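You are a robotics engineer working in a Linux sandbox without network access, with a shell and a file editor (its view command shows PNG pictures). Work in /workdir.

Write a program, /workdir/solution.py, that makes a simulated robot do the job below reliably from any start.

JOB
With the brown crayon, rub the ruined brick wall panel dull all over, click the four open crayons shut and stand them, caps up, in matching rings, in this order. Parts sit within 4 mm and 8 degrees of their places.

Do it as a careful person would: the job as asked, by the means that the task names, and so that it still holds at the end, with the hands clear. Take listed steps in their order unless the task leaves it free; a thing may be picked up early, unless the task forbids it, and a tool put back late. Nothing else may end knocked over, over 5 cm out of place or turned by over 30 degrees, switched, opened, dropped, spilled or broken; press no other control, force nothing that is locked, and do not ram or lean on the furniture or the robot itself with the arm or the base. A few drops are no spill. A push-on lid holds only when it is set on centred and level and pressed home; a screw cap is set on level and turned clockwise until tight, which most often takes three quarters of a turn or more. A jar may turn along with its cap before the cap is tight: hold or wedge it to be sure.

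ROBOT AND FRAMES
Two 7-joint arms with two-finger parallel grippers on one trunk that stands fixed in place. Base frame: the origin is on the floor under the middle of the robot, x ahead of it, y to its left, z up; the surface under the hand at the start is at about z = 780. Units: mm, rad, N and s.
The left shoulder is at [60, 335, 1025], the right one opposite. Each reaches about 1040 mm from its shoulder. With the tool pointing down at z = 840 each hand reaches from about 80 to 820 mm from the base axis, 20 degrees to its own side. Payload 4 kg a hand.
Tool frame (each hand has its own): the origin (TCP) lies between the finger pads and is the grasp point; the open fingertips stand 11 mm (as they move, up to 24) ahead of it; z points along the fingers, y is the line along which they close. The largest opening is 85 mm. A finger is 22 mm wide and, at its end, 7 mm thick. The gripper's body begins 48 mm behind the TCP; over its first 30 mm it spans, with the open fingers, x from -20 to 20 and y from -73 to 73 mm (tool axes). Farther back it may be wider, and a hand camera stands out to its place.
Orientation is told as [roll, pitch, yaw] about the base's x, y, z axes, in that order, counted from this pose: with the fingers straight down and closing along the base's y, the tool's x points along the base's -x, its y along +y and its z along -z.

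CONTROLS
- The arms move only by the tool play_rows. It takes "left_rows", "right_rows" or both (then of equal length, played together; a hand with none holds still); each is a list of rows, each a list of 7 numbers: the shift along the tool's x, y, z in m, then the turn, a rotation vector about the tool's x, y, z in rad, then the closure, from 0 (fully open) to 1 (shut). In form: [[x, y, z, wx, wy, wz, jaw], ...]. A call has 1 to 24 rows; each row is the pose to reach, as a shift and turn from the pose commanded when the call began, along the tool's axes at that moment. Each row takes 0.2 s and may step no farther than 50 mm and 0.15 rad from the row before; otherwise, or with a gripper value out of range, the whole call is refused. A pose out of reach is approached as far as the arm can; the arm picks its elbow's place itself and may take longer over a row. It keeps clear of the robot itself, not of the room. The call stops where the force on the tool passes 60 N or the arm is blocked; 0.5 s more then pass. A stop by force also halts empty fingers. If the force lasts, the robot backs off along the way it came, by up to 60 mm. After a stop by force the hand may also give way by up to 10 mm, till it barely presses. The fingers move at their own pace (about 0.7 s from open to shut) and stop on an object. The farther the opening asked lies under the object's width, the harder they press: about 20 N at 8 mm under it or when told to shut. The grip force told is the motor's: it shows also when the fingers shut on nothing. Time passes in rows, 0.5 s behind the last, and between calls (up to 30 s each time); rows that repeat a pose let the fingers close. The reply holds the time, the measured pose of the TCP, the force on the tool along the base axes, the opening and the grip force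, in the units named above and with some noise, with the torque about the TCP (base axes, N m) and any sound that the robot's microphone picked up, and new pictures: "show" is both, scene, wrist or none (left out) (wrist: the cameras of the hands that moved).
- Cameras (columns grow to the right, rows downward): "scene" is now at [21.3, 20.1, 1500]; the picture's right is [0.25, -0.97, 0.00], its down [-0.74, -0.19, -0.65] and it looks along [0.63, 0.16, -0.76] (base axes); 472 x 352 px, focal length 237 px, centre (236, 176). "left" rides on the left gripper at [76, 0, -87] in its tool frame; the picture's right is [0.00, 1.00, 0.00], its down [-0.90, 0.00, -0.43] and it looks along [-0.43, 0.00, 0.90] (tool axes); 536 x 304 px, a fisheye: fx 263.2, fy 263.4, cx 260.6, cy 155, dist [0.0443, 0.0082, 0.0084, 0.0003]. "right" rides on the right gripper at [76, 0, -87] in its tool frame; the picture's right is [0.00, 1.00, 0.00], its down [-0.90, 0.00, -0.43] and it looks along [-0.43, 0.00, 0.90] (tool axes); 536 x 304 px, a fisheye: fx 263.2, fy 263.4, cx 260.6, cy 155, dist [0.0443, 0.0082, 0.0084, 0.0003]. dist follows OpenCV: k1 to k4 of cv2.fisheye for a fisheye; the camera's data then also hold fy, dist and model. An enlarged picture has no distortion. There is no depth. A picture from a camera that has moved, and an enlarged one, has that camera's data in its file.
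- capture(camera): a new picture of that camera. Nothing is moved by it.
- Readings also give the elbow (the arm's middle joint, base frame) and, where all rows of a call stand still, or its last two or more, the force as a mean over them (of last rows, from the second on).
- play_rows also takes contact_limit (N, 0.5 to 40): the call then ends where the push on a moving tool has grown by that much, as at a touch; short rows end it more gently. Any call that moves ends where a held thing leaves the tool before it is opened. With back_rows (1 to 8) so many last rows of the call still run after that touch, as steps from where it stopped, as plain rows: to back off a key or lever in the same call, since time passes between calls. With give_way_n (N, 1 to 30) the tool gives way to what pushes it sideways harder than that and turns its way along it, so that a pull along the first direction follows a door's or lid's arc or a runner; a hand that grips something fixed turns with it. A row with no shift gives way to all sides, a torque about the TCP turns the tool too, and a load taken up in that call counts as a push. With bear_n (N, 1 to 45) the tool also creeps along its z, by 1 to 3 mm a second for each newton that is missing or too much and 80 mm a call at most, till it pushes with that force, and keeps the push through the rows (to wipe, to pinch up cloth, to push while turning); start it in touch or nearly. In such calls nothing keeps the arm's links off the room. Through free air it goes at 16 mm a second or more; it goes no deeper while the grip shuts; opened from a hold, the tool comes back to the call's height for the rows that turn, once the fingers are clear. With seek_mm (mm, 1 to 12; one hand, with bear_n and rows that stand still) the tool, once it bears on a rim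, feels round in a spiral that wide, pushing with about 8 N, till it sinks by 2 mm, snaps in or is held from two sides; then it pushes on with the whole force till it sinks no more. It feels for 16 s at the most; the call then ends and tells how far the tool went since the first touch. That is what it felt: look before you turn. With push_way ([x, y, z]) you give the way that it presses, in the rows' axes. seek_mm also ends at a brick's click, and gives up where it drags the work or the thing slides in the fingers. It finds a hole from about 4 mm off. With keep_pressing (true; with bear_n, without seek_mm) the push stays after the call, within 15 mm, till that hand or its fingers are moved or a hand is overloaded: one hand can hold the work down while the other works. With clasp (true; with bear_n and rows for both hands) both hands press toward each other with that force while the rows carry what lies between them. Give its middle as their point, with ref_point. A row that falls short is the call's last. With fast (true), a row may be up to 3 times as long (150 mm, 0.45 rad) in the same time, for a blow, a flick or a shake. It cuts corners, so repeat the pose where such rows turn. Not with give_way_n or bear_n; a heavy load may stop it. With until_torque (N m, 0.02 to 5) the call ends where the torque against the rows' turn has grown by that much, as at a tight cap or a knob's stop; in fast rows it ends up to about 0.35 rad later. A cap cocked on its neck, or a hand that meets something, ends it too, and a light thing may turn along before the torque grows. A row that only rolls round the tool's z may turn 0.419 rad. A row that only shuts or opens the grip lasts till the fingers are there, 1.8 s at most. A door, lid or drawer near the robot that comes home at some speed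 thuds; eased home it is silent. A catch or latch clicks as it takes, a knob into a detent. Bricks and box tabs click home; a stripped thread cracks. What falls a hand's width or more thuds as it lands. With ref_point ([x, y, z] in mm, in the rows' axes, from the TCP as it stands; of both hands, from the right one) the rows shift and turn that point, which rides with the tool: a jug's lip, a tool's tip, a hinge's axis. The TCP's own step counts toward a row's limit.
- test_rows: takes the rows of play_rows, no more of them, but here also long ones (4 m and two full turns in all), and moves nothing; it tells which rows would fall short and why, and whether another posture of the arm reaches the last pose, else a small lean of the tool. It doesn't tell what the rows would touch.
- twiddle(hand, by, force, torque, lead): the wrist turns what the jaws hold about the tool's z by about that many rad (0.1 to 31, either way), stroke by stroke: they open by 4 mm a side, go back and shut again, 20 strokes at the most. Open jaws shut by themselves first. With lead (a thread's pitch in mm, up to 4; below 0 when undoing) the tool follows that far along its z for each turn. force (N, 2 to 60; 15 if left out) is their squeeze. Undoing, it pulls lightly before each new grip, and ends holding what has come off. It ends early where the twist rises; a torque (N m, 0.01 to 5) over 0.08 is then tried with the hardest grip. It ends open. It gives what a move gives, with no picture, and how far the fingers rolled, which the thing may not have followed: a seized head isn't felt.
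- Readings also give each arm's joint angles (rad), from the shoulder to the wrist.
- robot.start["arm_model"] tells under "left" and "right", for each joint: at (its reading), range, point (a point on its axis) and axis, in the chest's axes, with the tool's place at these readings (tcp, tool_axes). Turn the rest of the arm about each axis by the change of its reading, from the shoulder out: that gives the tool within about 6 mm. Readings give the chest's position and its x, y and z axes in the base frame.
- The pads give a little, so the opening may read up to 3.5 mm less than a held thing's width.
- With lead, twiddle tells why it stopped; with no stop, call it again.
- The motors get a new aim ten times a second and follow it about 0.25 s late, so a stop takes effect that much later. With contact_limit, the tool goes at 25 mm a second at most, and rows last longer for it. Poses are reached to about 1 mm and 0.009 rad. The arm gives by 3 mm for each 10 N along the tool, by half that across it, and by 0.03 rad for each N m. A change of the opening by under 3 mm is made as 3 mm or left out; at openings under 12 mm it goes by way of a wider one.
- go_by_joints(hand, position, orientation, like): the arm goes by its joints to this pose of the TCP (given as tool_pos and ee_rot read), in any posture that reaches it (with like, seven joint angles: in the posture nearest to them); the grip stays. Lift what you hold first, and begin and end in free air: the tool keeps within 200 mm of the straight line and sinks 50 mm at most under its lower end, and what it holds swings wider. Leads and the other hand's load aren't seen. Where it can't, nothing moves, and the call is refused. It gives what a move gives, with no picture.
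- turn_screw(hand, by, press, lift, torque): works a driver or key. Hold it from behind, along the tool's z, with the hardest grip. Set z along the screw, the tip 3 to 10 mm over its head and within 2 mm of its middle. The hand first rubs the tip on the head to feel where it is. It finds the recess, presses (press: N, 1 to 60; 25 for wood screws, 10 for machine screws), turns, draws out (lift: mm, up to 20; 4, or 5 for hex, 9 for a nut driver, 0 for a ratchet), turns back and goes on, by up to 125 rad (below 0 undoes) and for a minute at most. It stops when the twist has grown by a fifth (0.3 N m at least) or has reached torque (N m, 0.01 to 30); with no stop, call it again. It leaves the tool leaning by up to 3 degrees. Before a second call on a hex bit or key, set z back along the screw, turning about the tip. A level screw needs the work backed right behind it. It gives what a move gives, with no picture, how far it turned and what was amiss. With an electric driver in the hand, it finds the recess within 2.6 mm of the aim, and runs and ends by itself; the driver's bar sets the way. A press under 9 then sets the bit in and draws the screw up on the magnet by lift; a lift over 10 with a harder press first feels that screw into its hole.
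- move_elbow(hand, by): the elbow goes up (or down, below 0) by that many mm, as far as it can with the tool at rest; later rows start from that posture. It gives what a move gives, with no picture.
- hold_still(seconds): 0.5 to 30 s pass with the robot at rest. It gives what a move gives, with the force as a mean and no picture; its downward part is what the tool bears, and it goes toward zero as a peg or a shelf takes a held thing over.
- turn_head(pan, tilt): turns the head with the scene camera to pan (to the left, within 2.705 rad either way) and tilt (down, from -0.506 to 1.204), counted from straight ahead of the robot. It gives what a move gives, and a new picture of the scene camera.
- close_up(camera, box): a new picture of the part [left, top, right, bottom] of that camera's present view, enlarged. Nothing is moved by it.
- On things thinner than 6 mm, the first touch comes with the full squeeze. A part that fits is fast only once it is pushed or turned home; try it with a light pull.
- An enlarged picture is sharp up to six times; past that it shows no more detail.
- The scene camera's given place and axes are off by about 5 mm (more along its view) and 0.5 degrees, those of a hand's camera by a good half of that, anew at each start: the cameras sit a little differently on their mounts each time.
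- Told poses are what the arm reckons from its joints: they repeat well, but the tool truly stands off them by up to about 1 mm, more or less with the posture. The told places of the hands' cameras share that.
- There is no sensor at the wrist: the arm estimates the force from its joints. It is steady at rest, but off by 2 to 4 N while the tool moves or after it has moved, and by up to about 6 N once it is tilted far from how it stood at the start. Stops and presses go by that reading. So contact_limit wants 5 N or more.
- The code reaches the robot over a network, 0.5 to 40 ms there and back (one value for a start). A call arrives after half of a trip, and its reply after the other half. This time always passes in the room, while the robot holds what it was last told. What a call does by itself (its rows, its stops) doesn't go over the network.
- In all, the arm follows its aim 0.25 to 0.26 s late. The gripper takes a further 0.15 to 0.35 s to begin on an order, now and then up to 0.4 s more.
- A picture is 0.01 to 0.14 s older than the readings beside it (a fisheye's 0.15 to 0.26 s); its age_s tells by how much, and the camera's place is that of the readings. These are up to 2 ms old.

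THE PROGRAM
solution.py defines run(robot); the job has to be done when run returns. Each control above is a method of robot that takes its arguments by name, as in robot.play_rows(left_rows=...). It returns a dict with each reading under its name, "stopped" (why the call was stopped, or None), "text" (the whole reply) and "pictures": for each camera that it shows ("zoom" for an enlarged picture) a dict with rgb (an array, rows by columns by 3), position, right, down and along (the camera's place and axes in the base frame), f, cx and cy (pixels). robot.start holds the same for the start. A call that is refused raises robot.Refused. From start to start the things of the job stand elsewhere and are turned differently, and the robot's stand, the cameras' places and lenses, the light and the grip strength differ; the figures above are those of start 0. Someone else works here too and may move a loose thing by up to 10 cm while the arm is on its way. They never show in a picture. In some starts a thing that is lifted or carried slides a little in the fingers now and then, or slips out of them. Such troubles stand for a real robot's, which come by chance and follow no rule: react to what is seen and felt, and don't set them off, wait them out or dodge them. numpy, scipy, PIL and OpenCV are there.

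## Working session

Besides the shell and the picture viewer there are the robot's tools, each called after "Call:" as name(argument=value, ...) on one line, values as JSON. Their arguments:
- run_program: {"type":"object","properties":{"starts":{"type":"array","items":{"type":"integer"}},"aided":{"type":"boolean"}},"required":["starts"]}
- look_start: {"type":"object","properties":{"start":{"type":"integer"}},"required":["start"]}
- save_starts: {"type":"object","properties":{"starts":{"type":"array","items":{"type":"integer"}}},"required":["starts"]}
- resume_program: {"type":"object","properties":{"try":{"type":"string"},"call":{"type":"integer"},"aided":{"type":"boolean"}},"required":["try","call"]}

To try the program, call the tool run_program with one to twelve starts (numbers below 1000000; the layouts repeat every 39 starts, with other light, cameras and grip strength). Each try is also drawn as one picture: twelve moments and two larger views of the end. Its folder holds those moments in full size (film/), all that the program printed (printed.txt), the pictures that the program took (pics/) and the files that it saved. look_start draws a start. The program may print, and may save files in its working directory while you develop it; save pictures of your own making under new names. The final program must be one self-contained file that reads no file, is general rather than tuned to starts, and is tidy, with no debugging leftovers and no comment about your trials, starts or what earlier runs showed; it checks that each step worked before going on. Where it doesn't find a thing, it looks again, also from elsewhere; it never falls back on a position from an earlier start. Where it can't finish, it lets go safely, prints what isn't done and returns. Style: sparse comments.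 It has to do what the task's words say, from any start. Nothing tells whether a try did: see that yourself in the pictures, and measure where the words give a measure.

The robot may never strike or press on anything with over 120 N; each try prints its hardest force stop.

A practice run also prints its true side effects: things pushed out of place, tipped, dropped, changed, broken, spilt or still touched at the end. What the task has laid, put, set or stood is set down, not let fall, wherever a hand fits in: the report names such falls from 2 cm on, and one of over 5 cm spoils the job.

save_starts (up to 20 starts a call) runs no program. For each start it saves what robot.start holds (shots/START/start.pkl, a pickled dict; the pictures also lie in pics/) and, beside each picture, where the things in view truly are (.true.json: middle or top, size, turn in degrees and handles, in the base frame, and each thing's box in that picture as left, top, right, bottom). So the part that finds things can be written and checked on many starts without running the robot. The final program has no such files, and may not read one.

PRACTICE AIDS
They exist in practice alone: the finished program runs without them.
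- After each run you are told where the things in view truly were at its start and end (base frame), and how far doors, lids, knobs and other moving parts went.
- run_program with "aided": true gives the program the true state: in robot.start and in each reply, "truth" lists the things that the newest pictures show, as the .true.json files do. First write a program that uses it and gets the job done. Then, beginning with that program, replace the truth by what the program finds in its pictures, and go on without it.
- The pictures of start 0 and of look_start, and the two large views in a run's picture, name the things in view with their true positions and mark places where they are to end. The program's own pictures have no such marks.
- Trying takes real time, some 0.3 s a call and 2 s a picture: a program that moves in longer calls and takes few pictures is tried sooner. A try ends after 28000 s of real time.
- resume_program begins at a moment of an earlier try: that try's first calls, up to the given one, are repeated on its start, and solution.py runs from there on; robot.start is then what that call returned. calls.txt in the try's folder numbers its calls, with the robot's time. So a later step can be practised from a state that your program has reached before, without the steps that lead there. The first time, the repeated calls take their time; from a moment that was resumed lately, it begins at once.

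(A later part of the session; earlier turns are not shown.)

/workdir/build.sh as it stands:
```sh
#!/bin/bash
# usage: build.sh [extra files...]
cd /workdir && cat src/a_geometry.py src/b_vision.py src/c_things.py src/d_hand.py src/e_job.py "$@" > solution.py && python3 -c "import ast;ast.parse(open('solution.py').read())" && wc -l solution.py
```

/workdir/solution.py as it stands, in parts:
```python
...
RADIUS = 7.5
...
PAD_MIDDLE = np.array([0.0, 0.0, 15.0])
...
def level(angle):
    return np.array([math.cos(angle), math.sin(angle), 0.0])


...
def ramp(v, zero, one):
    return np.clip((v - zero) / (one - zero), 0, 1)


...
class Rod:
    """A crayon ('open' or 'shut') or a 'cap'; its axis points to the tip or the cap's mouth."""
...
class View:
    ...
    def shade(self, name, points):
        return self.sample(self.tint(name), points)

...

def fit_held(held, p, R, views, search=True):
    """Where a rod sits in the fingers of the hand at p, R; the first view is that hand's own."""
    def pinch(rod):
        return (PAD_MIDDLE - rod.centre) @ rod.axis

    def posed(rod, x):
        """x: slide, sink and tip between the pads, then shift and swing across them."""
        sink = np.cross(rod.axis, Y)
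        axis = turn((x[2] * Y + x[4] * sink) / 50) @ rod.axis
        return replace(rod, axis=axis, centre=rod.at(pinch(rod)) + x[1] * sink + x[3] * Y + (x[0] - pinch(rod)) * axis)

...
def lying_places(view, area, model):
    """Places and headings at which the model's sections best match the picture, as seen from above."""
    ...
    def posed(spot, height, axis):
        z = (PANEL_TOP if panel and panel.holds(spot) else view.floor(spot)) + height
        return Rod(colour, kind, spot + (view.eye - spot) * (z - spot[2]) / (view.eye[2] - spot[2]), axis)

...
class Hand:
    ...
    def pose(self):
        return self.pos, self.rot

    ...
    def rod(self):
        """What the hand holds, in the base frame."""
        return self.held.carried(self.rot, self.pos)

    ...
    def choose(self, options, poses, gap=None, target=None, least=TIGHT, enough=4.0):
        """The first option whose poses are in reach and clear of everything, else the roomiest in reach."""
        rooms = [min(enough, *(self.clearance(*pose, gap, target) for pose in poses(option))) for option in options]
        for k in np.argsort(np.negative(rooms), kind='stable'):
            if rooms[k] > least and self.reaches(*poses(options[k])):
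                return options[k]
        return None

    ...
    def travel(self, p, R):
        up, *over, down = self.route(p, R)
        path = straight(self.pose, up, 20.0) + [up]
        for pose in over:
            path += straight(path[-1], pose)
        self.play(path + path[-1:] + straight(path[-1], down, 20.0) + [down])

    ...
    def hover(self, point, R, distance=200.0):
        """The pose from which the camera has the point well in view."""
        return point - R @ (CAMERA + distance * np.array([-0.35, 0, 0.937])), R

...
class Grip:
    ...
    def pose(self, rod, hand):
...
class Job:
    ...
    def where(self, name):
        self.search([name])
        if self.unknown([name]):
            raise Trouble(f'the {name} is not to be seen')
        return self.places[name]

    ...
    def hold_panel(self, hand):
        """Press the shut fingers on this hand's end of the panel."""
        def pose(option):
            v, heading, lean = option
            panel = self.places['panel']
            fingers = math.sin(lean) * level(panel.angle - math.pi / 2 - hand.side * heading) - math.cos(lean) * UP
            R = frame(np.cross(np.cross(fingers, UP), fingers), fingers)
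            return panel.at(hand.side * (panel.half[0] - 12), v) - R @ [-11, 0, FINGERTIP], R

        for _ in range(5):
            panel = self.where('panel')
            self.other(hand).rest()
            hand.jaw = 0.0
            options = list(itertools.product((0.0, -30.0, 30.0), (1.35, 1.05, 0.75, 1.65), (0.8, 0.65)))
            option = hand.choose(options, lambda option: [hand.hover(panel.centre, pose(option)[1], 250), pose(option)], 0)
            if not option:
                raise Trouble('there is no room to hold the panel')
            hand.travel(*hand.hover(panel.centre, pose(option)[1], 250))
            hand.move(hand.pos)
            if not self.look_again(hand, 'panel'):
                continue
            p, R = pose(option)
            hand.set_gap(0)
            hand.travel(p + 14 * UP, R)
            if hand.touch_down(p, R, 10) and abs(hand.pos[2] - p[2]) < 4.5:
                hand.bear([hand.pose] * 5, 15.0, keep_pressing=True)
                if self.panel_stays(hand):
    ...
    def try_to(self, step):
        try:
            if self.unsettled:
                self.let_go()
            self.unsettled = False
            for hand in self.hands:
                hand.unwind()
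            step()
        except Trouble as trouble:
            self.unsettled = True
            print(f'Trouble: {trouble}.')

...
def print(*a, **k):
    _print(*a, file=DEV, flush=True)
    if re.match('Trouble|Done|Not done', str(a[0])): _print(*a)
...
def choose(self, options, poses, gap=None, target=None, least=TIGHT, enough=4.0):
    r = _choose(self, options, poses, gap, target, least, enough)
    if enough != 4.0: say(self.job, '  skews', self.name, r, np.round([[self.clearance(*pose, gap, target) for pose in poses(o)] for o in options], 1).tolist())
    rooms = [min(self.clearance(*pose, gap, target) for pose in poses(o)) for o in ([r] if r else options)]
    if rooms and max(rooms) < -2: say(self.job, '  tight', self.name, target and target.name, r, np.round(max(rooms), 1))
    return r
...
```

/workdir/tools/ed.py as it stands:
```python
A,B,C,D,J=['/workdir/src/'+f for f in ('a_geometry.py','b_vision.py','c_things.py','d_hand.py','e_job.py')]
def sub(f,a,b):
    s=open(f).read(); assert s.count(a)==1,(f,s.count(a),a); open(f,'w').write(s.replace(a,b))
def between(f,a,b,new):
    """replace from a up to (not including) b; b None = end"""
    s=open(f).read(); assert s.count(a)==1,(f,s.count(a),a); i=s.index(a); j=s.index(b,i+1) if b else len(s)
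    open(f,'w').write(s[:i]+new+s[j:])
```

```bash
cd /workdir; sed -n 288,345p src/e_job.py; for x in b_vision:43 b_vision:229 b_vision:391 d_hand:215 e_job:117 e_job:368 e_job:503 e_job:643; do sed -n "${x#*:}p" src/${x%:*}.py; done; ./build.sh; python3 - <<'E'
import ast,re,collections
src=open('/workdir/solution.py').read(); t=ast.parse(src)
names=set()
for n in ast.walk(t):
    if isinstance(n,(ast.FunctionDef,ast.ClassDef)): names.add(n.name)
    if isinstance(n,ast.Name) and isinstance(n.ctx,ast.Store): names.add(n.id)
    if isinstance(n,ast.Attribute) and isinstance(n.ctx,ast.Store): names.add(n.attr)
    if isinstance(n,ast.alias): names.add(n.asname or n.name)
    if isinstance(n,ast.arg): names.add(n.arg)
c=collections.Counter(re.findall(r'\w+',src))
print([n for n in names if c[n]<2])
for f in ast.walk(t):
    if isinstance(f,ast.FunctionDef):
        st={n.id for n in ast.walk(f) if isinstance(n,ast.Name) and isinstance(n.ctx,ast.Store)}|{a.arg for a in f.args.args}
        ld={n.id for n in ast.walk(f) if isinstance(n,ast.Name) and isinstance(n.ctx,ast.Load)}
        u=st-ld-{'_','self'}
        if u: print(f.name,u)
for k in re.findall(r"'(\w+)': ",src.split('self.tints = {\n')[1].split('}')[0]): print(k,src.count(f"'{k}'"),end='; ')
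E
```

```text
        self.mistakes[rod.name], self.snags[rod.name] = [], []
        hand.move(p + 25 * UP, step=12.0)

    def free_place(self, rod, wish, axis):
        """The nearest place to wish on bare table, with room for the fingers."""
        along, across = np.meshgrid(np.arange(rod.span[0] - 12, rod.span[1] + 13, 4), np.arange(-28, 29, 4))
        patch = along.reshape(-1, 1) * axis + across.reshape(-1, 1) * np.cross(UP, axis)
        grid = itertools.product(range(330, 431, 10), range(-300, 371, 10))
        for x, y in sorted(grid, key=lambda t: math.hypot(2 * (t[0] - wish[0]), t[1] - wish[1])):
            place = replace(rod, centre=np.array([x, y, TABLE + RADIUS]), axis=axis)
            if (all(place.distance(other) > 44 for other in self.rods() + self.blocked)
                    and any(view.bare(patch + [x, y, TABLE]) for view in self.table_views)):
                return place
        raise Trouble('there is no free place on the table')

    def lay(self, hand, taker):
        """Lay what the hand holds on the table, at a place and heading that suit the hand that takes it next."""
        wish, heading = (370, 50 if taker is self.left else -130), math.pi
        if hand.held.kind == 'shut':
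            wish, heading = (370, 240 if hand is self.left else 50), math.pi / 4
        self.other(hand).rest()
        for change in (0.0, 0.6, -0.6, 1.3, -1.3, math.pi):
            place = self.free_place(hand.held, wish, level(heading + change))
            p, R = hand.held.hand_pose(0.0, place.centre, place.axis, -UP)
            if hand.reaches((p + 28 * UP, R), (p - 8 * UP, R)):
                break
        hand.travel(p + 28 * UP, R)
        with suppress(Trouble):
            hand.inspect()
        p, R = hand.held.hand_pose(0.0, place.centre, place.axis, -UP)
        p[2] = max(p[2], TABLE + FINGERTIP * -R[2, 2] + 11 * abs(R[2, 0]))
        hand.move(p + 12 * UP, R)
        if not hand.touch_down(p, R, 14) or hand.pos[2] > p[2] + 9:
            self.blocked.append(place)
            hand.move(p + 30 * UP)
            raise Trouble(f'the {place.name} did not come to lie on the table')
        hand.move(hand.pos + 0.8 * UP)
        self.places[place.name], hand.held = place, None
        hand.set_gap(20)
        hand.set_gap(34)
        hand.move(hand.pos + 45 * UP)

    def bring_within_reach(self, hand, name, grip):
        """If the hand cannot take the thing like that, have either hand lay it, or what hems it in, on free table."""
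        rod = self.where(name)
        if self.first_grip(hand, rod, grip.variants(rod), ROOMY):
            return
        near = [other.name for other in self.rods() if other is not rod and rod.distance(other) < 35]
        helpers = sorted((h for h in self.hands if not h.held), key=lambda h: apart(h.shoulder, rod.centre))
        for least, thing, helper in itertools.product((ROOMY, TIGHT), [name, *near], helpers):
            if self.take(helper, thing, moving_grips, least):
                self.lay(helper, hand)
                return
        self.doubt(name)
        self.snags[name] = []
        raise Trouble(f'the {name} is out of reach')

    def fetch(self, hand, name, grip):
            dim = np.float32(ramp(val / np.where(ground_sat > 0.15, ground_val + 0.01, np.percentile(val, 97)), 0.78, 0.6))
        beside = (shade[72:] * ramp(light[72:] - high, 0.3, 0.1) * ramp(low - light[72:], 0.5, 0.2)).reshape(-1, 12).mean(1)
    rods = [posed(spot, RADIUS, way * level(heading)) for spot, heading in lying_places(view, area, Rod(colour, kind, X, X))
            half = min(np.ptp(uv, axis=0).max() / 2 + margin * lens['f'] / np.linalg.norm(seen, axis=1).min(), size[1] / 2)
            odds = {'cap': 1.0} if part == 'cap' else {'shut': 1.0, 'open': 0.72} if colour in self.shut else {'open': 1.0}
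            option = hand.choose(options, lambda option: [hand.hover(panel.centre, pose(option)[1], 250), pose(option)], 0)
        if (PAD_MIDDLE - left.held.centre) @ left.held.axis > 20 or (PAD_MIDDLE - right.held.centre) @ right.held.axis > 8:
        return steps + [(f'standing the {c} crayon', partial(self.stand_up, c)) for c in far_first if c not in self.stood]
1602 solution.py
['run']
red 3; yellow 3; green 6; brown 6; white 6; brick 3; warm 3; dark 2; light 2; pale 2; 
```

```bash
cd /workdir; python3 - <<'E'
exec(open('/workdir/tools/ed.py').read())
sub(B,"""            dim = np.float32(ramp(val / np.where(ground_sat > 0.15, ground_val + 0.01, np.percentile(val, 97)), 0.78, 0.6))
""","""            ground_val = np.where(ground_sat > 0.15, ground_val + 0.01, np.percentile(val, 97))
            dim = np.float32(ramp(val / ground_val, 0.78, 0.6))
""")
sub(B,"""        beside = (shade[72:] * ramp(light[72:] - high, 0.3, 0.1) * ramp(low - light[72:], 0.5, 0.2)).reshape(-1, 12).mean(1)
""","""        as_light = ramp(light[72:] - high, 0.3, 0.1) * ramp(low - light[72:], 0.5, 0.2)
        beside = (shade[72:] * as_light).reshape(-1, 12).mean(1)
""")
sub(B,"""    rods = [posed(spot, RADIUS, way * level(heading)) for spot, heading in lying_places(view, area, Rod(colour, kind, X, X))
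""","""    rods = [posed(spot, RADIUS, way * level(heading))
            for spot, heading in lying_places(view, area, Rod(colour, kind, X, X))
""")
sub(D,"""            half = min(np.ptp(uv, axis=0).max() / 2 + margin * lens['f'] / np.linalg.norm(seen, axis=1).min(), size[1] / 2)
""","""            border = margin * lens['f'] / np.linalg.norm(seen, axis=1).min()
            half = min(np.ptp(uv, axis=0).max() / 2 + border, size[1] / 2)
""")
sub(J,"""            odds = {'cap': 1.0} if part == 'cap' else {'shut': 1.0, 'open': 0.72} if colour in self.shut else {'open': 1.0}
""","""            odds = {'shut': 1.0, 'open': 0.72} if colour in self.shut else {'open': 1.0}
            if part == 'cap':
                odds = {'cap': 1.0}
""")
sub(J,"""            option = hand.choose(options, lambda option: [hand.hover(panel.centre, pose(option)[1], 250), pose(option)], 0)
""","""            option = hand.choose(options, lambda option: [above(option), pose(option)], 0)
""")
sub(J,"""            hand.travel(*hand.hover(panel.centre, pose(option)[1], 250))
""","""            hand.travel(*above(option))
""")
sub(J,"""        for _ in range(5):
            panel = self.where('panel')
""","""        def above(option):
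            return hand.hover(self.places['panel'].centre, pose(option)[1], 250)

        for _ in range(5):
            self.where('panel')
""")
sub(J,"""        if (PAD_MIDDLE - left.held.centre) @ left.held.axis > 20 or (PAD_MIDDLE - right.held.centre) @ right.held.axis > 8:
""","""        if pinch(left.held) > 20 or pinch(right.held) > 8:
""")
sub(B,"""    def pinch(rod):
        return (PAD_MIDDLE - rod.centre) @ rod.axis

""","")
sub(B,"""def fit_held(held, p, R, views, search=True):
""","""def pinch(rod):
    \"\"\"For a rod in the tool's axes: its place that lies between the pads.\"\"\"
    return (PAD_MIDDLE - rod.centre) @ rod.axis


def fit_held(held, p, R, views, search=True):
""")
sub(J,"""        return steps + [(f'standing the {c} crayon', partial(self.stand_up, c)) for c in far_first if c not in self.stood]
""","""        steps += [(f'standing the {c} crayon', partial(self.stand_up, c)) for c in far_first if c not in self.stood]
        return steps
""")
sub(J,"        except Trouble as trouble:\n            self.unsettled","        except (Trouble, ValueError) as trouble:\n            self.unsettled")
E
./build.sh; awk 'length>120' solution.py; grep -n "#" solution.py; cp -r src bak/src_1150; cp solution.py bak/solution_1150.py; sed -n '/^def fit_held/,/^def standing/p' solution.py | head -12
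```

```text
1614 solution.py
18:# Heights in the base frame and sizes of the things, in mm.
26:# In the tool's axes, in mm.
31:# Least room around the hand, in mm; its model is a little larger than the hand.
170:# ---------------------------------------------------------------- pictures
355:# ---------------------------------------------------------------- crayons and caps
590:# ---------------------------------------------------------------- panel and stand
697:# ---------------------------------------------------------------- one arm
939:# ---------------------------------------------------------------- the job
1045:    # ------------------------------------------------------------ finding things
1072:        # The stand's reflection in the mat looks like a brown cap.
1166:    # ------------------------------------------------------------ taking and laying down
1290:    # ------------------------------------------------------------ rubbing
1409:    # ------------------------------------------------------------ capping
1481:    # ------------------------------------------------------------ standing
1562:    # ------------------------------------------------------------ the whole
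def fit_held(held, p, R, views, search=True):
    """Where a rod sits in the fingers of the hand at p, R; the first view is that hand's own."""
    def posed(rod, x):
        """x: slide, sink and tip between the pads, then shift and swing across them."""
        sink = np.cross(rod.axis, Y)
        axis = turn((x[2] * Y + x[4] * sink) / 50) @ rod.axis
        return replace(rod, axis=axis, centre=rod.at(pinch(rod)) + x[1] * sink + x[3] * Y + (x[0] - pinch(rod)) * axis)

    def behind(rod, clear):
        s = pinch(rod)
        return (-99, s + clear) if rod.axis[0] > 0 else (s - clear, 99)
```

Call:
run_program(starts=[1018,2039,3127,4299,5468,6640,7813,8984,11730,23400,35102,46825])

```text
start 1018: the program ran to its end; ended at 1593 s after 815 calls; force stops 0; side effects: none; picture: runs/039_start1018/film.png
truly, at the start (base frame, mm): brown crayon middle [529.0, -204.0, 794.0], turned -128.0 degrees; ruined brick wall panel middle [663.0, -145.0, 790.0], turned -104.0 degrees; crayon stand middle [660.0, 95.0, 810.0], turned -90.0 degrees; red crayon middle [555.0, 65.0, 794.0], turned 0.0 degrees; green crayon middle [500.0, 65.0, 794.0], turned 0.0 degrees; yellow crayon middle [775.0, -270.0, 794.0], turned 0.0 degrees; red crayon cap middle [630.0, -10.0, 794.0], turned 90.0 degrees; brown crayon cap middle [630.0, -290.0, 806.0], turned -90.0 degrees; green crayon cap middle [515.0, -60.0, 794.0], turned 90.0 degrees; yellow crayon cap middle [700.0, -260.0, 794.0], turned 90.0 degrees; paste spreader middle [525.0, 500.0, 784.0], turned -12.0 degrees; press crank middle [715.0, 557.0, 920.0], turned to 0.0 degrees (shut -10.0, open 739.0); press bed middle [645.0, 690.0, 821.0], slid to 0.0 (shut -2.0, open 142.0); blank grey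 board middle [515.0, 380.0, 781.0], turned -93.0 degrees; brick pattern roller middle [715.0, 690.0, 849.0], turned to 0.0 degrees (shut 0.0, open 360.0); brown crayon twist knob middle [497.0, -244.0, 794.0], turned to 1260.0 degrees (shut 0.0, open 1260.0)
truly, at the end (base frame, mm): brown crayon middle [636.0, 71.0, 856.0], turned 7.0 degrees; ruined brick wall panel middle [663.0, -145.0, 790.0], turned -104.0 degrees; crayon stand middle [661.0, 95.0, 810.0], turned -90.0 degrees; red crayon middle [636.0, 120.0, 856.0], turned 97.0 degrees; green crayon middle [686.0, 120.0, 856.0], turned 96.0 degrees; yellow crayon middle [686.0, 71.0, 856.0], turned 64.0 degrees; red crayon cap middle [636.0, 120.0, 911.0], turned -105.0 degrees; brown crayon cap middle [636.0, 71.0, 911.0], turned 48.0 degrees; green crayon cap middle [686.0, 120.0, 911.0], turned -104.0 degrees; yellow crayon cap middle [686.0, 71.0, 911.0], turned -107.0 degrees; wet paste panel middle [520.0, -425.0, 782.0], turned -96.0 degrees; blank grey board middle [515.0, 380.0, 781.0], turned -93.0 degrees; glazed brick panel middle [525.0, 230.0, 782.0], turned -85.0 degrees; paste spreader middle [525.0, 500.0, 784.0], turned -12.0 degrees; blank grey board middle [605.0, 385.0, 781.0], turned -86.0 degrees; red crayon stick middle [636.0, 120.0, 895.0], slid to 14.0 (shut 0.0, open 28.0)
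truly, parts that move: press crank turns from -10 (shut) to 739 (open) degrees: 0 at the start, 0 to 0 on the way, 0 at the end; press bed slides from -2 (shut) to 142 (open) mm: 0 at the start, 0 to 0 on the way, 0 at the end; brick pattern roller turns from 0 (shut) to 360 (open) degrees: 0 at the start, 0 to 0 on the way, 0 at the end; brown crayon twist knob turns from 0 (shut) to 1260 (open) degrees: 1260 at the start, 1250 to 1260 on the way, 1250.4 at the end; green crayon twist knob turns from 0 (shut) to 1260 (open) degrees: 630 at the start, 629.9 to 630 on the way, 629.9 at the end; red crayon twist knob turns from 0 (shut) to 1260 (open) degrees: 630 at the start, 630 to 630 on the way, 630 at the end; green crayon stick slides from 0 (shut) to 28 (open) mm: 14 at the start, 14 to 14 on the way, 14 at the end; red crayon stick slides from 0 (shut) to 28 (open) mm: 14 at the start, 14 to 14 on the way, 14 at the end
Done.

start 2039: the program ran to its end; ended at 1532 s after 776 calls; force stops 0; side effects: none; picture: runs/039_start2039/film.png
truly, at the start (base frame, mm): brown crayon middle [529.0, -154.0, 794.0], turned -128.0 degrees; ruined brick wall panel middle [663.0, -95.0, 790.0], turned -104.0 degrees; crayon stand middle [660.0, 145.0, 810.0], turned -90.0 degrees; red crayon middle [555.0, 115.0, 794.0], turned 0.0 degrees; green crayon middle [500.0, 115.0, 794.0], turned 0.0 degrees; yellow crayon middle [775.0, -220.0, 794.0], turned 0.0 degrees; red crayon cap middle [630.0, 40.0, 794.0], turned 90.0 degrees; brown crayon cap middle [630.0, -240.0, 806.0], turned -90.0 degrees; green crayon cap middle [515.0, -10.0, 794.0], turned 90.0 degrees; yellow crayon cap middle [700.0, -210.0, 794.0], turned 90.0 degrees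; green crayon stick middle [500.0, 76.0, 794.0], slid to 14.0 (shut 0.0, open 28.0); green crayon twist knob middle [500.0, 167.0, 794.0], turned to 630.0 degrees (shut 0.0, open 1260.0); red crayon stick middle [555.0, 76.0, 794.0], slid to 14.0 (shut 0.0, open 28.0); red crayon twist knob middle [555.0, 167.0, 794.0], turned to 630.0 degrees (shut 0.0, open 1260.0); brown crayon twist knob middle [497.0, -194.0, 794.0], turned to 1260.0 degrees (shut 0.0, open 1260.0); glazed brick panel middle [525.0, 280.0, 782.0], turned -85.0 degrees
truly, at the end (base frame, mm): brown crayon middle [635.0, 121.0, 856.0], turned 6.0 degrees; ruined brick wall panel middle [664.0, -95.0, 790.0], turned -104.0 degrees; crayon stand middle [661.0, 145.0, 810.0], turned -90.0 degrees; red crayon middle [636.0, 170.0, 856.0], turned 96.0 degrees; green crayon middle [685.0, 170.0, 856.0], turned 95.0 degrees; yellow crayon middle [685.0, 120.0, 856.0], turned 93.0 degrees; red crayon cap middle [636.0, 170.0, 911.0], turned -106.0 degrees; brown crayon cap middle [635.0, 121.0, 911.0], turned 37.0 degrees; green crayon cap middle [685.0, 170.0, 911.0], turned -106.0 degrees; yellow crayon cap middle [685.0, 120.0, 911.0], turned -107.0 degrees; wet paste panel middle [520.0, -375.0, 782.0], turned -96.0 degrees; glazed brick panel middle [525.0, 280.0, 782.0], turned -85.0 degrees; blank grey board middle [515.0, 430.0, 781.0], turned -93.0 degrees; red crayon stick middle [636.0, 170.0, 895.0], slid to 14.0 (shut 0.0, open 28.0); heat tool middle [599.0, -574.0, 807.0], turned -102.0 degrees; powdered panel middle [700.0, -380.0, 782.0], turned -82.0 degrees
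truly, parts that move: green crayon stick slides from 0 (shut) to 28 (open) mm: 14 at the start, 14 to 14 on the way, 14 at the end; green crayon twist knob turns from 0 (shut) to 1260 (open) degrees: 630 at the start, 630 to 630 on the way, 630 at the end; red crayon stick slides from 0 (shut) to 28 (open) mm: 14 at the start, 14 to 14 on the way, 14 at the end; red crayon twist knob turns from 0 (shut) to 1260 (open) degrees: 630 at the start, 630 to 630 on the way, 630 at the end; brown crayon twist knob turns from 0 (shut) to 1260 (open) degrees: 1260 at the start, 1251.5 to 1260 on the way, 1251.5 at the end; brown crayon stick slides from 0 (shut) to 28 (open) mm: 28 at the start, 27.8 to 28 on the way, 27.8 at the end; yellow crayon twist knob turns from 0 (shut) to 1260 (open) degrees: 630 at the start, 630 to 630 on the way, 630 at the end; yellow crayon stick slides from 0 (shut) to 28 (open) mm: 14 at the start, 14 to 14 on the way, 14 at the end
Done.

start 3127: the program ran to its end; ended at 1559 s after 783 calls; force stops 0; side effects: none; picture: runs/039_start3127/film.png
truly, at the start (base frame, mm): brown crayon middle [529.0, -104.0, 794.0], turned -128.0 degrees; ruined brick wall panel middle [664.0, -45.0, 790.0], turned -104.0 degrees; crayon stand middle [660.0, 195.0, 810.0], turned -90.0 degrees; red crayon middle [555.0, 165.0, 794.0], turned 0.0 degrees; green crayon middle [500.0, 165.0, 794.0], turned 0.0 degrees; yellow crayon middle [775.0, -170.0, 794.0], turned 0.0 degrees; red crayon cap middle [630.0, 90.0, 794.0], turned 90.0 degrees; brown crayon cap middle [630.0, -190.0, 806.0], turned -90.0 degrees; green crayon cap middle [515.0, 40.0, 794.0], turned 90.0 degrees; yellow crayon cap middle [700.0, -160.0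, 794.0], turned 90.0 degrees; wet paste panel middle [520.0, -325.0, 782.0], turned -96.0 degrees; brown crayon twist knob middle [497.0, -144.0, 794.0], turned to 1260.0 degrees (shut 0.0, open 1260.0); green crayon stick middle [500.0, 126.0, 794.0], slid to 14.0 (shut 0.0, open 28.0); green crayon twist knob middle [500.0, 217.0, 794.0], turned to 630.0 degrees (shut 0.0, open 1260.0); red crayon stick middle [555.0, 126.0, 794.0], slid to 14.0 (shut 0.0, open 28.0); red crayon twist knob middle [555.0, 217.0, 794.0], turned to 630.0 degrees (shut 0.0, open 1260.0)
truly, at the end (base frame, mm): brown crayon middle [635.0, 170.0, 856.0], turned 6.0 degrees; ruined brick wall panel middle [577.0, -57.0, 790.0], turned -104.0 degrees; crayon stand middle [660.0, 195.0, 810.0], turned -90.0 degrees; red crayon middle [635.0, 221.0, 856.0], turned 95.0 degrees; green crayon middle [685.0, 220.0, 856.0], turned 94.0 degrees; yellow crayon middle [685.0, 170.0, 856.0], turned 61.0 degrees; red crayon cap middle [635.0, 221.0, 911.0], turned -106.0 degrees; brown crayon cap middle [635.0, 170.0, 911.0], turned 41.0 degrees; green crayon cap middle [685.0, 220.0, 911.0], turned -106.0 degrees; yellow crayon cap middle [685.0, 170.0, 911.0], turned -105.0 degrees; wet paste panel middle [520.0, -325.0, 782.0], turned -96.0 degrees; red crayon stick middle [635.0, 221.0, 895.0], slid to 14.0 (shut 0.0, open 28.0); heat tool middle [599.0, -524.0, 807.0], turned -102.0 degrees; glazed brick panel middle [525.0, 330.0, 782.0], turned -85.0 degrees; brown crayon stick middle [635.0, 170.0, 909.0], slid to 27.8 (shut 0.0, open 28.0); blank grey board middle [515.0, 480.0, 781.0], turned -93.0 degrees
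truly, parts that move: brown crayon twist knob turns from 0 (shut) to 1260 (open) degrees: 1260 at the start, 1250.4 to 1260 on the way, 1250.4 at the end; green crayon stick slides from 0 (shut) to 28 (open) mm: 14 at the start, 14 to 14 on the way, 14 at the end; green crayon twist knob turns from 0 (shut) to 1260 (open) degrees: 630 at the start, 630 to 630 on the way, 630 at the end; red crayon stick slides from 0 (shut) to 28 (open) mm: 14 at the start, 14 to 14 on the way, 14 at the end; red crayon twist knob turns from 0 (shut) to 1260 (open) degrees: 630 at the start, 630 to 630 on the way, 630 at the end; brown crayon stick slides from 0 (shut) to 28 (open) mm: 28 at the start, 27.8 to 28 on the way, 27.8 at the end; yellow crayon twist knob turns from 0 (shut) to 1260 (open) degrees: 630 at the start, 630 to 630 on the way, 630 at the end; yellow crayon stick slides from 0 (shut) to 28 (open) mm: 14 at the start, 14 to 14 on the way, 14 at the end
Done.

start 4299: the program ran to its end; ended at 1549 s after 778 calls; force stops 0; side effects: none; picture: runs/039_start4299/film.png
truly, at the start (base frame, mm): brown crayon middle [530.0, -54.0, 794.0], turned -128.0 degrees; ruined brick wall panel middle [664.0, 5.0, 790.0], turned -104.0 degrees; crayon stand middle [660.0, 245.0, 810.0], turned -90.0 degrees; red crayon middle [555.0, 215.0, 794.0], turned 0.0 degrees; green crayon middle [500.0, 215.0, 794.0], turned 0.0 degrees; yellow crayon middle [775.0, -120.0, 794.0], turned 0.0 degrees; red crayon cap middle [630.0, 140.0, 794.0], turned 90.0 degrees; brown crayon cap middle [630.0, -140.0, 806.0], turned -90.0 degrees; green crayon cap middle [515.0, 90.0, 794.0], turned 90.0 degrees; yellow crayon cap middle [700.0, -110.0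, 794.0], turned 90.0 degrees; green crayon twist knob middle [500.0, 267.0, 794.0], turned to 630.0 degrees (shut 0.0, open 1260.0); red crayon twist knob middle [555.0, 267.0, 794.0], turned to 630.0 degrees (shut 0.0, open 1260.0); green crayon stick middle [500.0, 176.0, 794.0], slid to 14.0 (shut 0.0, open 28.0); red crayon stick middle [555.0, 176.0, 794.0], slid to 14.0 (shut 0.0, open 28.0); glazed brick panel middle [525.0, 380.0, 782.0], turned -85.0 degrees; backing board middle [620.0, 395.0, 781.0], turned -94.0 degrees
truly, at the end (base frame, mm): brown crayon middle [635.0, 220.0, 856.0], turned 6.0 degrees; ruined brick wall panel middle [664.0, 5.0, 790.0], turned -104.0 degrees; crayon stand middle [661.0, 245.0, 810.0], turned -90.0 degrees; red crayon middle [635.0, 271.0, 856.0], turned 95.0 degrees; green crayon middle [686.0, 270.0, 856.0], turned 93.0 degrees; yellow crayon middle [686.0, 220.0, 856.0], turned 126.0 degrees; red crayon cap middle [635.0, 271.0, 911.0], turned -105.0 degrees; brown crayon cap middle [635.0, 220.0, 911.0], turned 38.0 degrees; green crayon cap middle [686.0, 270.0, 911.0], turned -106.0 degrees; yellow crayon cap middle [686.0, 220.0, 911.0], turned -93.0 degrees; wet paste panel middle [520.0, -275.0, 782.0], turned -96.0 degrees; heat tool switch middle [595.0, -491.0, 840.0], slid to 0.0 (shut 0.0, open 14.0); heat tool middle [599.0, -474.0, 807.0], turned -102.0 degrees; red crayon stick middle [635.0, 271.0, 895.0], slid to 14.0 (shut 0.0, open 28.0); brown crayon stick middle [635.0, 220.0, 909.0], slid to 27.6 (shut 0.0, open 28.0); glazed brick panel middle [525.0, 380.0, 782.0], turned -85.0 degrees
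truly, parts that move: green crayon twist knob turns from 0 (shut) to 1260 (open) degrees: 630 at the start, 630 to 630 on the way, 630 at the end; red crayon twist knob turns from 0 (shut) to 1260 (open) degrees: 630 at the start, 630 to 630 on the way, 630 at the end; green crayon stick slides from 0 (shut) to 28 (open) mm: 14 at the start, 14 to 14 on the way, 14 at the end; red crayon stick slides from 0 (shut) to 28 (open) mm: 14 at the start, 14 to 14 on the way, 14 at the end; heat tool switch slides from 0 (shut) to 14 (open) mm: 0 at the start, 0 to 0 on the way, 0 at the end; brown crayon twist knob turns from 0 (shut) to 1260 (open) degrees: 1260 at the start, 1241.4 to 1260 on the way, 1241.4 at the end; brown crayon stick slides from 0 (shut) to 28 (open) mm: 28 at the start, 27.6 to 28 on the way, 27.6 at the end; yellow crayon twist knob turns from 0 (shut) to 1260 (open) degrees: 630 at the start, 630 to 630 on the way, 630 at the end
Done.

start 5468: the program ran to its end; ended at 1574 s after 794 calls; force stops 0; side effects: none; picture: runs/039_start5468/film.png
truly, at the start (base frame, mm): brown crayon middle [530.0, -4.0, 794.0], turned -128.0 degrees; ruined brick wall panel middle [664.0, 55.0, 790.0], turned -104.0 degrees; crayon stand middle [660.0, 295.0, 810.0], turned -90.0 degrees; red crayon middle [555.0, 265.0, 794.0], turned 0.0 degrees; green crayon middle [500.0, 265.0, 794.0], turned 0.0 degrees; yellow crayon middle [775.0, -70.0, 794.0], turned 0.0 degrees; red crayon cap middle [630.0, 190.0, 794.0], turned 90.0 degrees; brown crayon cap middle [630.0, -90.0, 806.0], turned -90.0 degrees; green crayon cap middle [515.0, 140.0, 794.0], turned 90.0 degrees; yellow crayon cap middle [700.0, -60.0, 794.0],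 turned 90.0 degrees; brown crayon twist knob middle [497.0, -44.0, 794.0], turned to 1260.0 degrees (shut 0.0, open 1260.0); wet paste panel middle [520.0, -225.0, 782.0], turned -96.0 degrees; green crayon stick middle [500.0, 226.0, 794.0], slid to 14.0 (shut 0.0, open 28.0); green crayon twist knob middle [500.0, 317.0, 794.0], turned to 630.0 degrees (shut 0.0, open 1260.0); red crayon stick middle [555.0, 226.0, 794.0], slid to 14.0 (shut 0.0, open 28.0); red crayon twist knob middle [555.0, 317.0, 794.0], turned to 630.0 degrees (shut 0.0, open 1260.0)
truly, at the end (base frame, mm): brown crayon middle [635.0, 270.0, 856.0], turned 4.0 degrees; ruined brick wall panel middle [664.0, 54.0, 790.0], turned -104.0 degrees; crayon stand middle [660.0, 295.0, 810.0], turned -90.0 degrees; red crayon middle [636.0, 320.0, 856.0], turned 97.0 degrees; green crayon middle [685.0, 320.0, 856.0], turned 95.0 degrees; yellow crayon middle [685.0, 270.0, 856.0], turned 84.0 degrees; red crayon cap middle [636.0, 320.0, 911.0], turned -104.0 degrees; brown crayon cap middle [635.0, 270.0, 911.0], turned 31.0 degrees; green crayon cap middle [685.0, 320.0, 911.0], turned -107.0 degrees; yellow crayon cap middle [685.0, 270.0, 911.0], turned -108.0 degrees; wet paste panel middle [520.0, -225.0, 782.0], turned -96.0 degrees; heat tool switch middle [596.0, -441.0, 840.0], slid to 0.0 (shut 0.0, open 14.0); heat tool middle [599.0, -424.0, 807.0], turned -102.0 degrees; brown crayon stick middle [635.0, 270.0, 908.0], slid to 27.5 (shut 0.0, open 28.0); red crayon stick middle [636.0, 320.0, 895.0], slid to 14.0 (shut 0.0, open 28.0); glazed brick panel middle [525.0, 430.0, 782.0], turned -85.0 degrees
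truly, parts that move: brown crayon twist knob turns from 0 (shut) to 1260 (open) degrees: 1260 at the start, 1237.4 to 1260 on the way, 1237.4 at the end; green crayon stick slides from 0 (shut) to 28 (open) mm: 14 at the start, 14 to 14 on the way, 14 at the end; green crayon twist knob turns from 0 (shut) to 1260 (open) degrees: 630 at the start, 630 to 630 on the way, 630 at the end; red crayon stick slides from 0 (shut) to 28 (open) mm: 14 at the start, 14 to 14 on the way, 14 at the end; red crayon twist knob turns from 0 (shut) to 1260 (open) degrees: 630 at the start, 630 to 630 on the way, 630 at the end; heat tool switch slides from 0 (shut) to 14 (open) mm: 0 at the start, 0 to 0 on the way, 0 at the end; brown crayon stick slides from 0 (shut) to 28 (open) mm: 28 at the start, 27.5 to 28 on the way, 27.5 at the end; yellow crayon twist knob turns from 0 (shut) to 1260 (open) degrees: 630 at the start, 630 to 630 on the way, 630 at the end
Done.

start 6640: the program ran to its end; ended at 1625 s after 836 calls; force stops 0; side effects: none; picture: runs/039_start6640/film.png
truly, at the start (base frame, mm): brown crayon middle [579.0, -204.0, 794.0], turned -128.0 degrees; ruined brick wall panel middle [713.0, -145.0, 790.0], turned -104.0 degrees; crayon stand middle [710.0, 95.0, 810.0], turned -90.0 degrees; red crayon middle [605.0, 65.0, 794.0], turned 0.0 degrees; green crayon middle [550.0, 65.0, 794.0], turned 0.0 degrees; yellow crayon middle [825.0, -270.0, 794.0], turned 0.0 degrees; red crayon cap middle [680.0, -10.0, 794.0], turned 90.0 degrees; brown crayon cap middle [680.0, -290.0, 806.0], turned -90.0 degrees; green crayon cap middle [565.0, -60.0, 794.0], turned 90.0 degrees; yellow crayon cap middle [750.0, -260.0, 794.0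], turned 90.0 degrees; green crayon twist knob middle [550.0, 117.0, 794.0], turned to 630.0 degrees (shut 0.0, open 1260.0); green crayon stick middle [550.0, 26.0, 794.0], slid to 14.0 (shut 0.0, open 28.0); red crayon twist knob middle [605.0, 117.0, 794.0], turned to 630.0 degrees (shut 0.0, open 1260.0); red crayon stick middle [605.0, 26.0, 794.0], slid to 14.0 (shut 0.0, open 28.0); glazed brick panel middle [575.0, 230.0, 782.0], turned -85.0 degrees; brown crayon twist knob middle [547.0, -244.0, 794.0], turned to 1260.0 degrees (shut 0.0, open 1260.0)
truly, at the end (base frame, mm): brown crayon middle [685.0, 71.0, 856.0], turned 6.0 degrees; ruined brick wall panel middle [713.0, -145.0, 790.0], turned -104.0 degrees; crayon stand middle [710.0, 96.0, 810.0], turned -91.0 degrees; red crayon middle [686.0, 120.0, 856.0], turned 97.0 degrees; green crayon middle [736.0, 120.0, 856.0], turned 96.0 degrees; yellow crayon middle [735.0, 71.0, 856.0], turned 93.0 degrees; red crayon cap middle [686.0, 120.0, 911.0], turned -106.0 degrees; brown crayon cap middle [685.0, 71.0, 911.0], turned 42.0 degrees; green crayon cap middle [736.0, 120.0, 911.0], turned -107.0 degrees; yellow crayon cap middle [735.0, 71.0, 911.0], turned -107.0 degrees; blank grey board middle [565.0, 380.0, 781.0], turned -93.0 degrees; wet paste panel middle [570.0, -425.0, 782.0], turned -96.0 degrees; glazed brick panel middle [575.0, 230.0, 782.0], turned -85.0 degrees; blank grey board middle [655.0, 385.0, 781.0], turned -86.0 degrees; backing board middle [670.0, 245.0, 781.0], turned -94.0 degrees; red crayon stick middle [686.0, 120.0, 895.0], slid to 14.0 (shut 0.0, open 28.0)
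truly, parts that move: green crayon twist knob turns from 0 (shut) to 1260 (open) degrees: 630 at the start, 630 to 630 on the way, 630 at the end; green crayon stick slides from 0 (shut) to 28 (open) mm: 14 at the start, 14 to 14 on the way, 14 at the end; red crayon twist knob turns from 0 (shut) to 1260 (open) degrees: 630 at the start, 630 to 630 on the way, 630 at the end; red crayon stick slides from 0 (shut) to 28 (open) mm: 14 at the start, 14 to 14 on the way, 14 at the end; brown crayon twist knob turns from 0 (shut) to 1260 (open) degrees: 1260 at the start, 1223.1 to 1260 on the way, 1223.1 at the end; brown crayon stick slides from 0 (shut) to 28 (open) mm: 28 at the start, 27.2 to 28 on the way, 27.2 at the end; white crayon twist knob turns from 0 (shut) to 1260 (open) degrees: 630 at the start, 630 to 630 on the way, 630 at the end; yellow crayon twist knob turns from 0 (shut) to 1260 (open) degrees: 630 at the start, 630 to 630 on the way, 630 at the end
Done.

start 7813: the program ran to its end; ended at 1555 s after 785 calls; force stops 0; side effects: none; picture: runs/039_start7813/film.png
truly, at the start (base frame, mm): brown crayon middle [579.0, -154.0, 794.0], turned -128.0 degrees; ruined brick wall panel middle [713.0, -95.0, 790.0], turned -104.0 degrees; crayon stand middle [710.0, 145.0, 810.0], turned -90.0 degrees; red crayon middle [605.0, 115.0, 794.0], turned 0.0 degrees; green crayon middle [550.0, 115.0, 794.0], turned 0.0 degrees; yellow crayon middle [825.0, -220.0, 794.0], turned 0.0 degrees; red crayon cap middle [680.0, 40.0, 794.0], turned 90.0 degrees; brown crayon cap middle [680.0, -240.0, 806.0], turned -90.0 degrees; green crayon cap middle [565.0, -10.0, 794.0], turned 90.0 degrees; yellow crayon cap middle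 [750.0, -210.0, 794.0], turned 90.0 degrees; brown crayon twist knob middle [547.0, -194.0, 794.0], turned to 1260.0 degrees (shut 0.0, open 1260.0); green crayon stick middle [550.0, 76.0, 794.0], slid to 14.0 (shut 0.0, open 28.0); wet paste panel middle [570.0, -375.0, 782.0], turned -96.0 degrees; green crayon twist knob middle [550.0, 167.0, 794.0], turned to 630.0 degrees (shut 0.0, open 1260.0); red crayon stick middle [605.0, 76.0, 794.0], slid to 14.0 (shut 0.0, open 28.0); red crayon twist knob middle [605.0, 167.0, 794.0], turned to 630.0 degrees (shut 0.0, open 1260.0)
truly, at the end (base frame, mm): brown crayon middle [685.0, 120.0, 856.0], turned 6.0 degrees; ruined brick wall panel middle [713.0, -95.0, 790.0], turned -104.0 degrees; crayon stand middle [710.0, 145.0, 810.0], turned -91.0 degrees; red crayon middle [685.0, 170.0, 856.0], turned 94.0 degrees; green crayon middle [736.0, 170.0, 856.0], turned 93.0 degrees; yellow crayon middle [735.0, 121.0, 856.0], turned 94.0 degrees; red crayon cap middle [685.0, 170.0, 911.0], turned -106.0 degrees; brown crayon cap middle [685.0, 120.0, 911.0], turned 45.0 degrees; green crayon cap middle [736.0, 170.0, 911.0], turned -106.0 degrees; yellow crayon cap middle [735.0, 121.0, 911.0], turned -105.0 degrees; wet paste panel middle [570.0, -375.0, 782.0], turned -96.0 degrees; glazed brick panel middle [575.0, 280.0, 782.0], turned -85.0 degrees; blank grey board middle [565.0, 430.0, 781.0], turned -93.0 degrees; blank grey board middle [655.0, 435.0, 781.0], turned -86.0 degrees; backing board middle [670.0, 295.0, 781.0], turned -94.0 degrees; red crayon stick middle [685.0, 170.0, 895.0], slid to 14.0 (shut 0.0, open 28.0)
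truly, parts that move: brown crayon twist knob turns from 0 (shut) to 1260 (open) degrees: 1260 at the start, 1246.3 to 1260 on the way, 1246.3 at the end; green crayon stick slides from 0 (shut) to 28 (open) mm: 14 at the start, 14 to 14 on the way, 14 at the end; green crayon twist knob turns from 0 (shut) to 1260 (open) degrees: 630 at the start, 630 to 630 on the way, 630 at the end; red crayon stick slides from 0 (shut) to 28 (open) mm: 14 at the start, 14 to 14 on the way, 14 at the end; red crayon twist knob turns from 0 (shut) to 1260 (open) degrees: 630 at the start, 630 to 630 on the way, 630 at the end; brown crayon stick slides from 0 (shut) to 28 (open) mm: 28 at the start, 27.7 to 28 on the way, 27.7 at the end; yellow crayon twist knob turns from 0 (shut) to 1260 (open) degrees: 630 at the start, 630 to 630 on the way, 630 at the end; yellow crayon stick slides from 0 (shut) to 28 (open) mm: 14 at the start, 14 to 14 on the way, 14 at the end
Done.

start 8984: the program ran to its end; ended at 1541 s after 790 calls; force stops 0; side effects: none; picture: runs/039_start8984/film.png
truly, at the start (base frame, mm): brown crayon middle [579.0, -104.0, 794.0], turned -128.0 degrees; ruined brick wall panel middle [714.0, -45.0, 790.0], turned -104.0 degrees; crayon stand middle [710.0, 195.0, 810.0], turned -90.0 degrees; red crayon middle [605.0, 165.0, 794.0], turned 0.0 degrees; green crayon middle [550.0, 165.0, 794.0], turned 0.0 degrees; yellow crayon middle [825.0, -170.0, 794.0], turned 0.0 degrees; red crayon cap middle [680.0, 90.0, 794.0], turned 90.0 degrees; brown crayon cap middle [680.0, -190.0, 806.0], turned -90.0 degrees; green crayon cap middle [565.0, 40.0, 794.0], turned 90.0 degrees; yellow crayon cap middle [750.0, -160.0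, 794.0], turned 90.0 degrees; green crayon twist knob middle [550.0, 217.0, 794.0], turned to 630.0 degrees (shut 0.0, open 1260.0); green crayon stick middle [550.0, 126.0, 794.0], slid to 14.0 (shut 0.0, open 28.0); red crayon twist knob middle [605.0, 217.0, 794.0], turned to 630.0 degrees (shut 0.0, open 1260.0); brown crayon twist knob middle [547.0, -144.0, 794.0], turned to 1260.0 degrees (shut 0.0, open 1260.0); red crayon stick middle [605.0, 126.0, 794.0], slid to 14.0 (shut 0.0, open 28.0); glazed brick panel middle [575.0, 330.0, 782.0], turned -85.0 degrees
truly, at the end (base frame, mm): brown crayon middle [685.0, 170.0, 856.0], turned 6.0 degrees; ruined brick wall panel middle [714.0, -45.0, 790.0], turned -104.0 degrees; crayon stand middle [711.0, 195.0, 810.0], turned -90.0 degrees; red crayon middle [686.0, 220.0, 856.0], turned 96.0 degrees; green crayon middle [736.0, 220.0, 856.0], turned 93.0 degrees; yellow crayon middle [736.0, 169.0, 856.0], turned 95.0 degrees; red crayon cap middle [686.0, 220.0, 911.0], turned -105.0 degrees; brown crayon cap middle [686.0, 170.0, 911.0], turned 40.0 degrees; green crayon cap middle [736.0, 220.0, 911.0], turned -107.0 degrees; yellow crayon cap middle [736.0, 169.0, 911.0], turned -105.0 degrees; wet paste panel middle [570.0, -325.0, 782.0], turned -96.0 degrees; glazed brick panel middle [575.0, 330.0, 782.0], turned -85.0 degrees; heat tool middle [649.0, -524.0, 807.0], turned -102.0 degrees; red crayon stick middle [686.0, 220.0, 895.0], slid to 14.0 (shut 0.0, open 28.0); blank grey board middle [565.0, 480.0, 781.0], turned -93.0 degrees; brown crayon stick middle [686.0, 170.0, 909.0], slid to 27.6 (shut 0.0, open 28.0)
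truly, parts that move: green crayon twist knob turns from 0 (shut) to 1260 (open) degrees: 630 at the start, 630 to 630 on the way, 630 at the end; green crayon stick slides from 0 (shut) to 28 (open) mm: 14 at the start, 14 to 14 on the way, 14 at the end; red crayon twist knob turns from 0 (shut) to 1260 (open) degrees: 630 at the start, 630 to 630 on the way, 630 at the end; brown crayon twist knob turns from 0 (shut) to 1260 (open) degrees: 1260 at the start, 1243.4 to 1260 on the way, 1243.4 at the end; red crayon stick slides from 0 (shut) to 28 (open) mm: 14 at the start, 14 to 14 on the way, 14 at the end; heat tool switch slides from 0 (shut) to 14 (open) mm: 0 at the start, 0 to 0 on the way, 0 at the end; brown crayon stick slides from 0 (shut) to 28 (open) mm: 28 at the start, 27.6 to 28 on the way, 27.6 at the end; yellow crayon twist knob turns from 0 (shut) to 1260 (open) degrees: 630 at the start, 630 to 630 on the way, 630 at the end
Done.

start 11730: the program ran to its end; ended at 1560 s after 791 calls; force stops 0; side effects: none; picture: runs/039_start11730/film.png
truly, at the start (base frame, mm): brown crayon middle [529.0, -104.0, 794.0], turned -128.0 degrees; ruined brick wall panel middle [664.0, -45.0, 790.0], turned -104.0 degrees; crayon stand middle [660.0, 195.0, 810.0], turned -90.0 degrees; red crayon middle [555.0, 165.0, 794.0], turned 0.0 degrees; green crayon middle [500.0, 165.0, 794.0], turned 0.0 degrees; yellow crayon middle [775.0, -170.0, 794.0], turned 0.0 degrees; red crayon cap middle [630.0, 90.0, 794.0], turned 90.0 degrees; brown crayon cap middle [630.0, -190.0, 806.0], turned -90.0 degrees; green crayon cap middle [515.0, 40.0, 794.0], turned 90.0 degrees; yellow crayon cap middle [700.0, -160.0, 794.0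], turned 90.0 degrees; brown crayon twist knob middle [497.0, -144.0, 794.0], turned to 1260.0 degrees (shut 0.0, open 1260.0); wet paste panel middle [520.0, -325.0, 782.0], turned -96.0 degrees; green crayon stick middle [500.0, 126.0, 794.0], slid to 14.0 (shut 0.0, open 28.0); red crayon stick middle [555.0, 126.0, 794.0], slid to 14.0 (shut 0.0, open 28.0); green crayon twist knob middle [500.0, 217.0, 794.0], turned to 630.0 degrees (shut 0.0, open 1260.0); brown crayon stick middle [563.0, -62.0, 794.0], slid to 28.0 (shut 0.0, open 28.0)
truly, at the end (base frame, mm): brown crayon middle [636.0, 170.0, 856.0], turned 6.0 degrees; ruined brick wall panel middle [664.0, -45.0, 790.0], turned -104.0 degrees; crayon stand middle [661.0, 195.0, 810.0], turned -90.0 degrees; red crayon middle [635.0, 220.0, 856.0], turned 94.0 degrees; green crayon middle [686.0, 220.0, 856.0], turned 98.0 degrees; yellow crayon middle [686.0, 170.0, 856.0], turned 95.0 degrees; red crayon cap middle [635.0, 220.0, 911.0], turned -105.0 degrees; brown crayon cap middle [636.0, 170.0, 911.0], turned 40.0 degrees; green crayon cap middle [686.0, 220.0, 911.0], turned -101.0 degrees; yellow crayon cap middle [686.0, 170.0, 911.0], turned -103.0 degrees; wet paste panel middle [520.0, -325.0, 782.0], turned -96.0 degrees; red crayon stick middle [635.0, 220.0, 895.0], slid to 14.0 (shut 0.0, open 28.0); heat tool middle [599.0, -524.0, 807.0], turned -102.0 degrees; glazed brick panel middle [525.0, 330.0, 782.0], turned -85.0 degrees; brown crayon stick middle [636.0, 170.0, 909.0], slid to 27.7 (shut 0.0, open 28.0); blank grey board middle [515.0, 480.0, 781.0], turned -93.0 degrees
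truly, parts that move: brown crayon twist knob turns from 0 (shut) to 1260 (open) degrees: 1260 at the start, 1246.3 to 1260 on the way, 1246.3 at the end; green crayon stick slides from 0 (shut) to 28 (open) mm: 14 at the start, 14 to 14 on the way, 14 at the end; red crayon stick slides from 0 (shut) to 28 (open) mm: 14 at the start, 14 to 14 on the way, 14 at the end; green crayon twist knob turns from 0 (shut) to 1260 (open) degrees: 630 at the start, 630 to 630 on the way, 630 at the end; brown crayon stick slides from 0 (shut) to 28 (open) mm: 28 at the start, 27.7 to 28 on the way, 27.7 at the end; heat tool switch slides from 0 (shut) to 14 (open) mm: 0 at the start, 0 to 0 on the way, 0 at the end; red crayon twist knob turns from 0 (shut) to 1260 (open) degrees: 630 at the start, 630 to 630 on the way, 630 at the end; yellow crayon twist knob turns from 0 (shut) to 1260 (open) degrees: 630 at the start, 630 to 630 on the way, 630 at the end
Done.

start 23400: the program ran to its end; ended at 1563 s after 790 calls; force stops 0; side effects: none; picture: runs/039_start23400/film.png
truly, at the start (base frame, mm): brown crayon middle [530.0, -3.0, 794.0], turned -128.0 degrees; ruined brick wall panel middle [664.0, 55.0, 790.0], turned -104.0 degrees; crayon stand middle [660.0, 295.0, 810.0], turned -90.0 degrees; red crayon middle [555.0, 265.0, 794.0], turned 0.0 degrees; green crayon middle [500.0, 265.0, 794.0], turned 0.0 degrees; yellow crayon middle [775.0, -70.0, 794.0], turned 0.0 degrees; red crayon cap middle [630.0, 190.0, 794.0], turned 90.0 degrees; brown crayon cap middle [630.0, -90.0, 806.0], turned -90.0 degrees; green crayon cap middle [515.0, 140.0, 794.0], turned 90.0 degrees; yellow crayon cap middle [700.0, -60.0, 794.0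], turned 90.0 degrees; brown crayon twist knob middle [497.0, -44.0, 794.0], turned to 1260.0 degrees (shut 0.0, open 1260.0); wet paste panel middle [520.0, -225.0, 782.0], turned -96.0 degrees; green crayon stick middle [500.0, 226.0, 794.0], slid to 14.0 (shut 0.0, open 28.0); green crayon twist knob middle [500.0, 317.0, 794.0], turned to 630.0 degrees (shut 0.0, open 1260.0); brown crayon stick middle [563.0, 38.0, 794.0], slid to 28.0 (shut 0.0, open 28.0); red crayon stick middle [555.0, 226.0, 794.0], slid to 14.0 (shut 0.0, open 28.0)
truly, at the end (base frame, mm): brown crayon middle [634.0, 271.0, 856.0], turned 4.0 degrees; ruined brick wall panel middle [583.0, 66.0, 790.0], turned -104.0 degrees; crayon stand middle [660.0, 295.0, 810.0], turned -90.0 degrees; red crayon middle [634.0, 321.0, 856.0], turned 96.0 degrees; green crayon middle [685.0, 320.0, 856.0], turned 96.0 degrees; yellow crayon middle [686.0, 271.0, 856.0], turned 125.0 degrees; red crayon cap middle [634.0, 321.0, 911.0], turned -102.0 degrees; brown crayon cap middle [634.0, 271.0, 911.0], turned 29.0 degrees; green crayon cap middle [685.0, 320.0, 911.0], turned -104.0 degrees; yellow crayon cap middle [686.0, 270.0, 911.0], turned -105.0 degrees; wet paste panel middle [520.0, -225.0, 782.0], turned -96.0 degrees; heat tool switch middle [596.0, -441.0, 840.0], slid to 0.0 (shut 0.0, open 14.0); heat tool middle [599.0, -424.0, 807.0], turned -102.0 degrees; brown crayon stick middle [634.0, 271.0, 908.0], slid to 27.3 (shut 0.0, open 28.0); red crayon stick middle [634.0, 321.0, 895.0], slid to 14.0 (shut 0.0, open 28.0); glazed brick panel middle [525.0, 430.0, 782.0], turned -85.0 degrees
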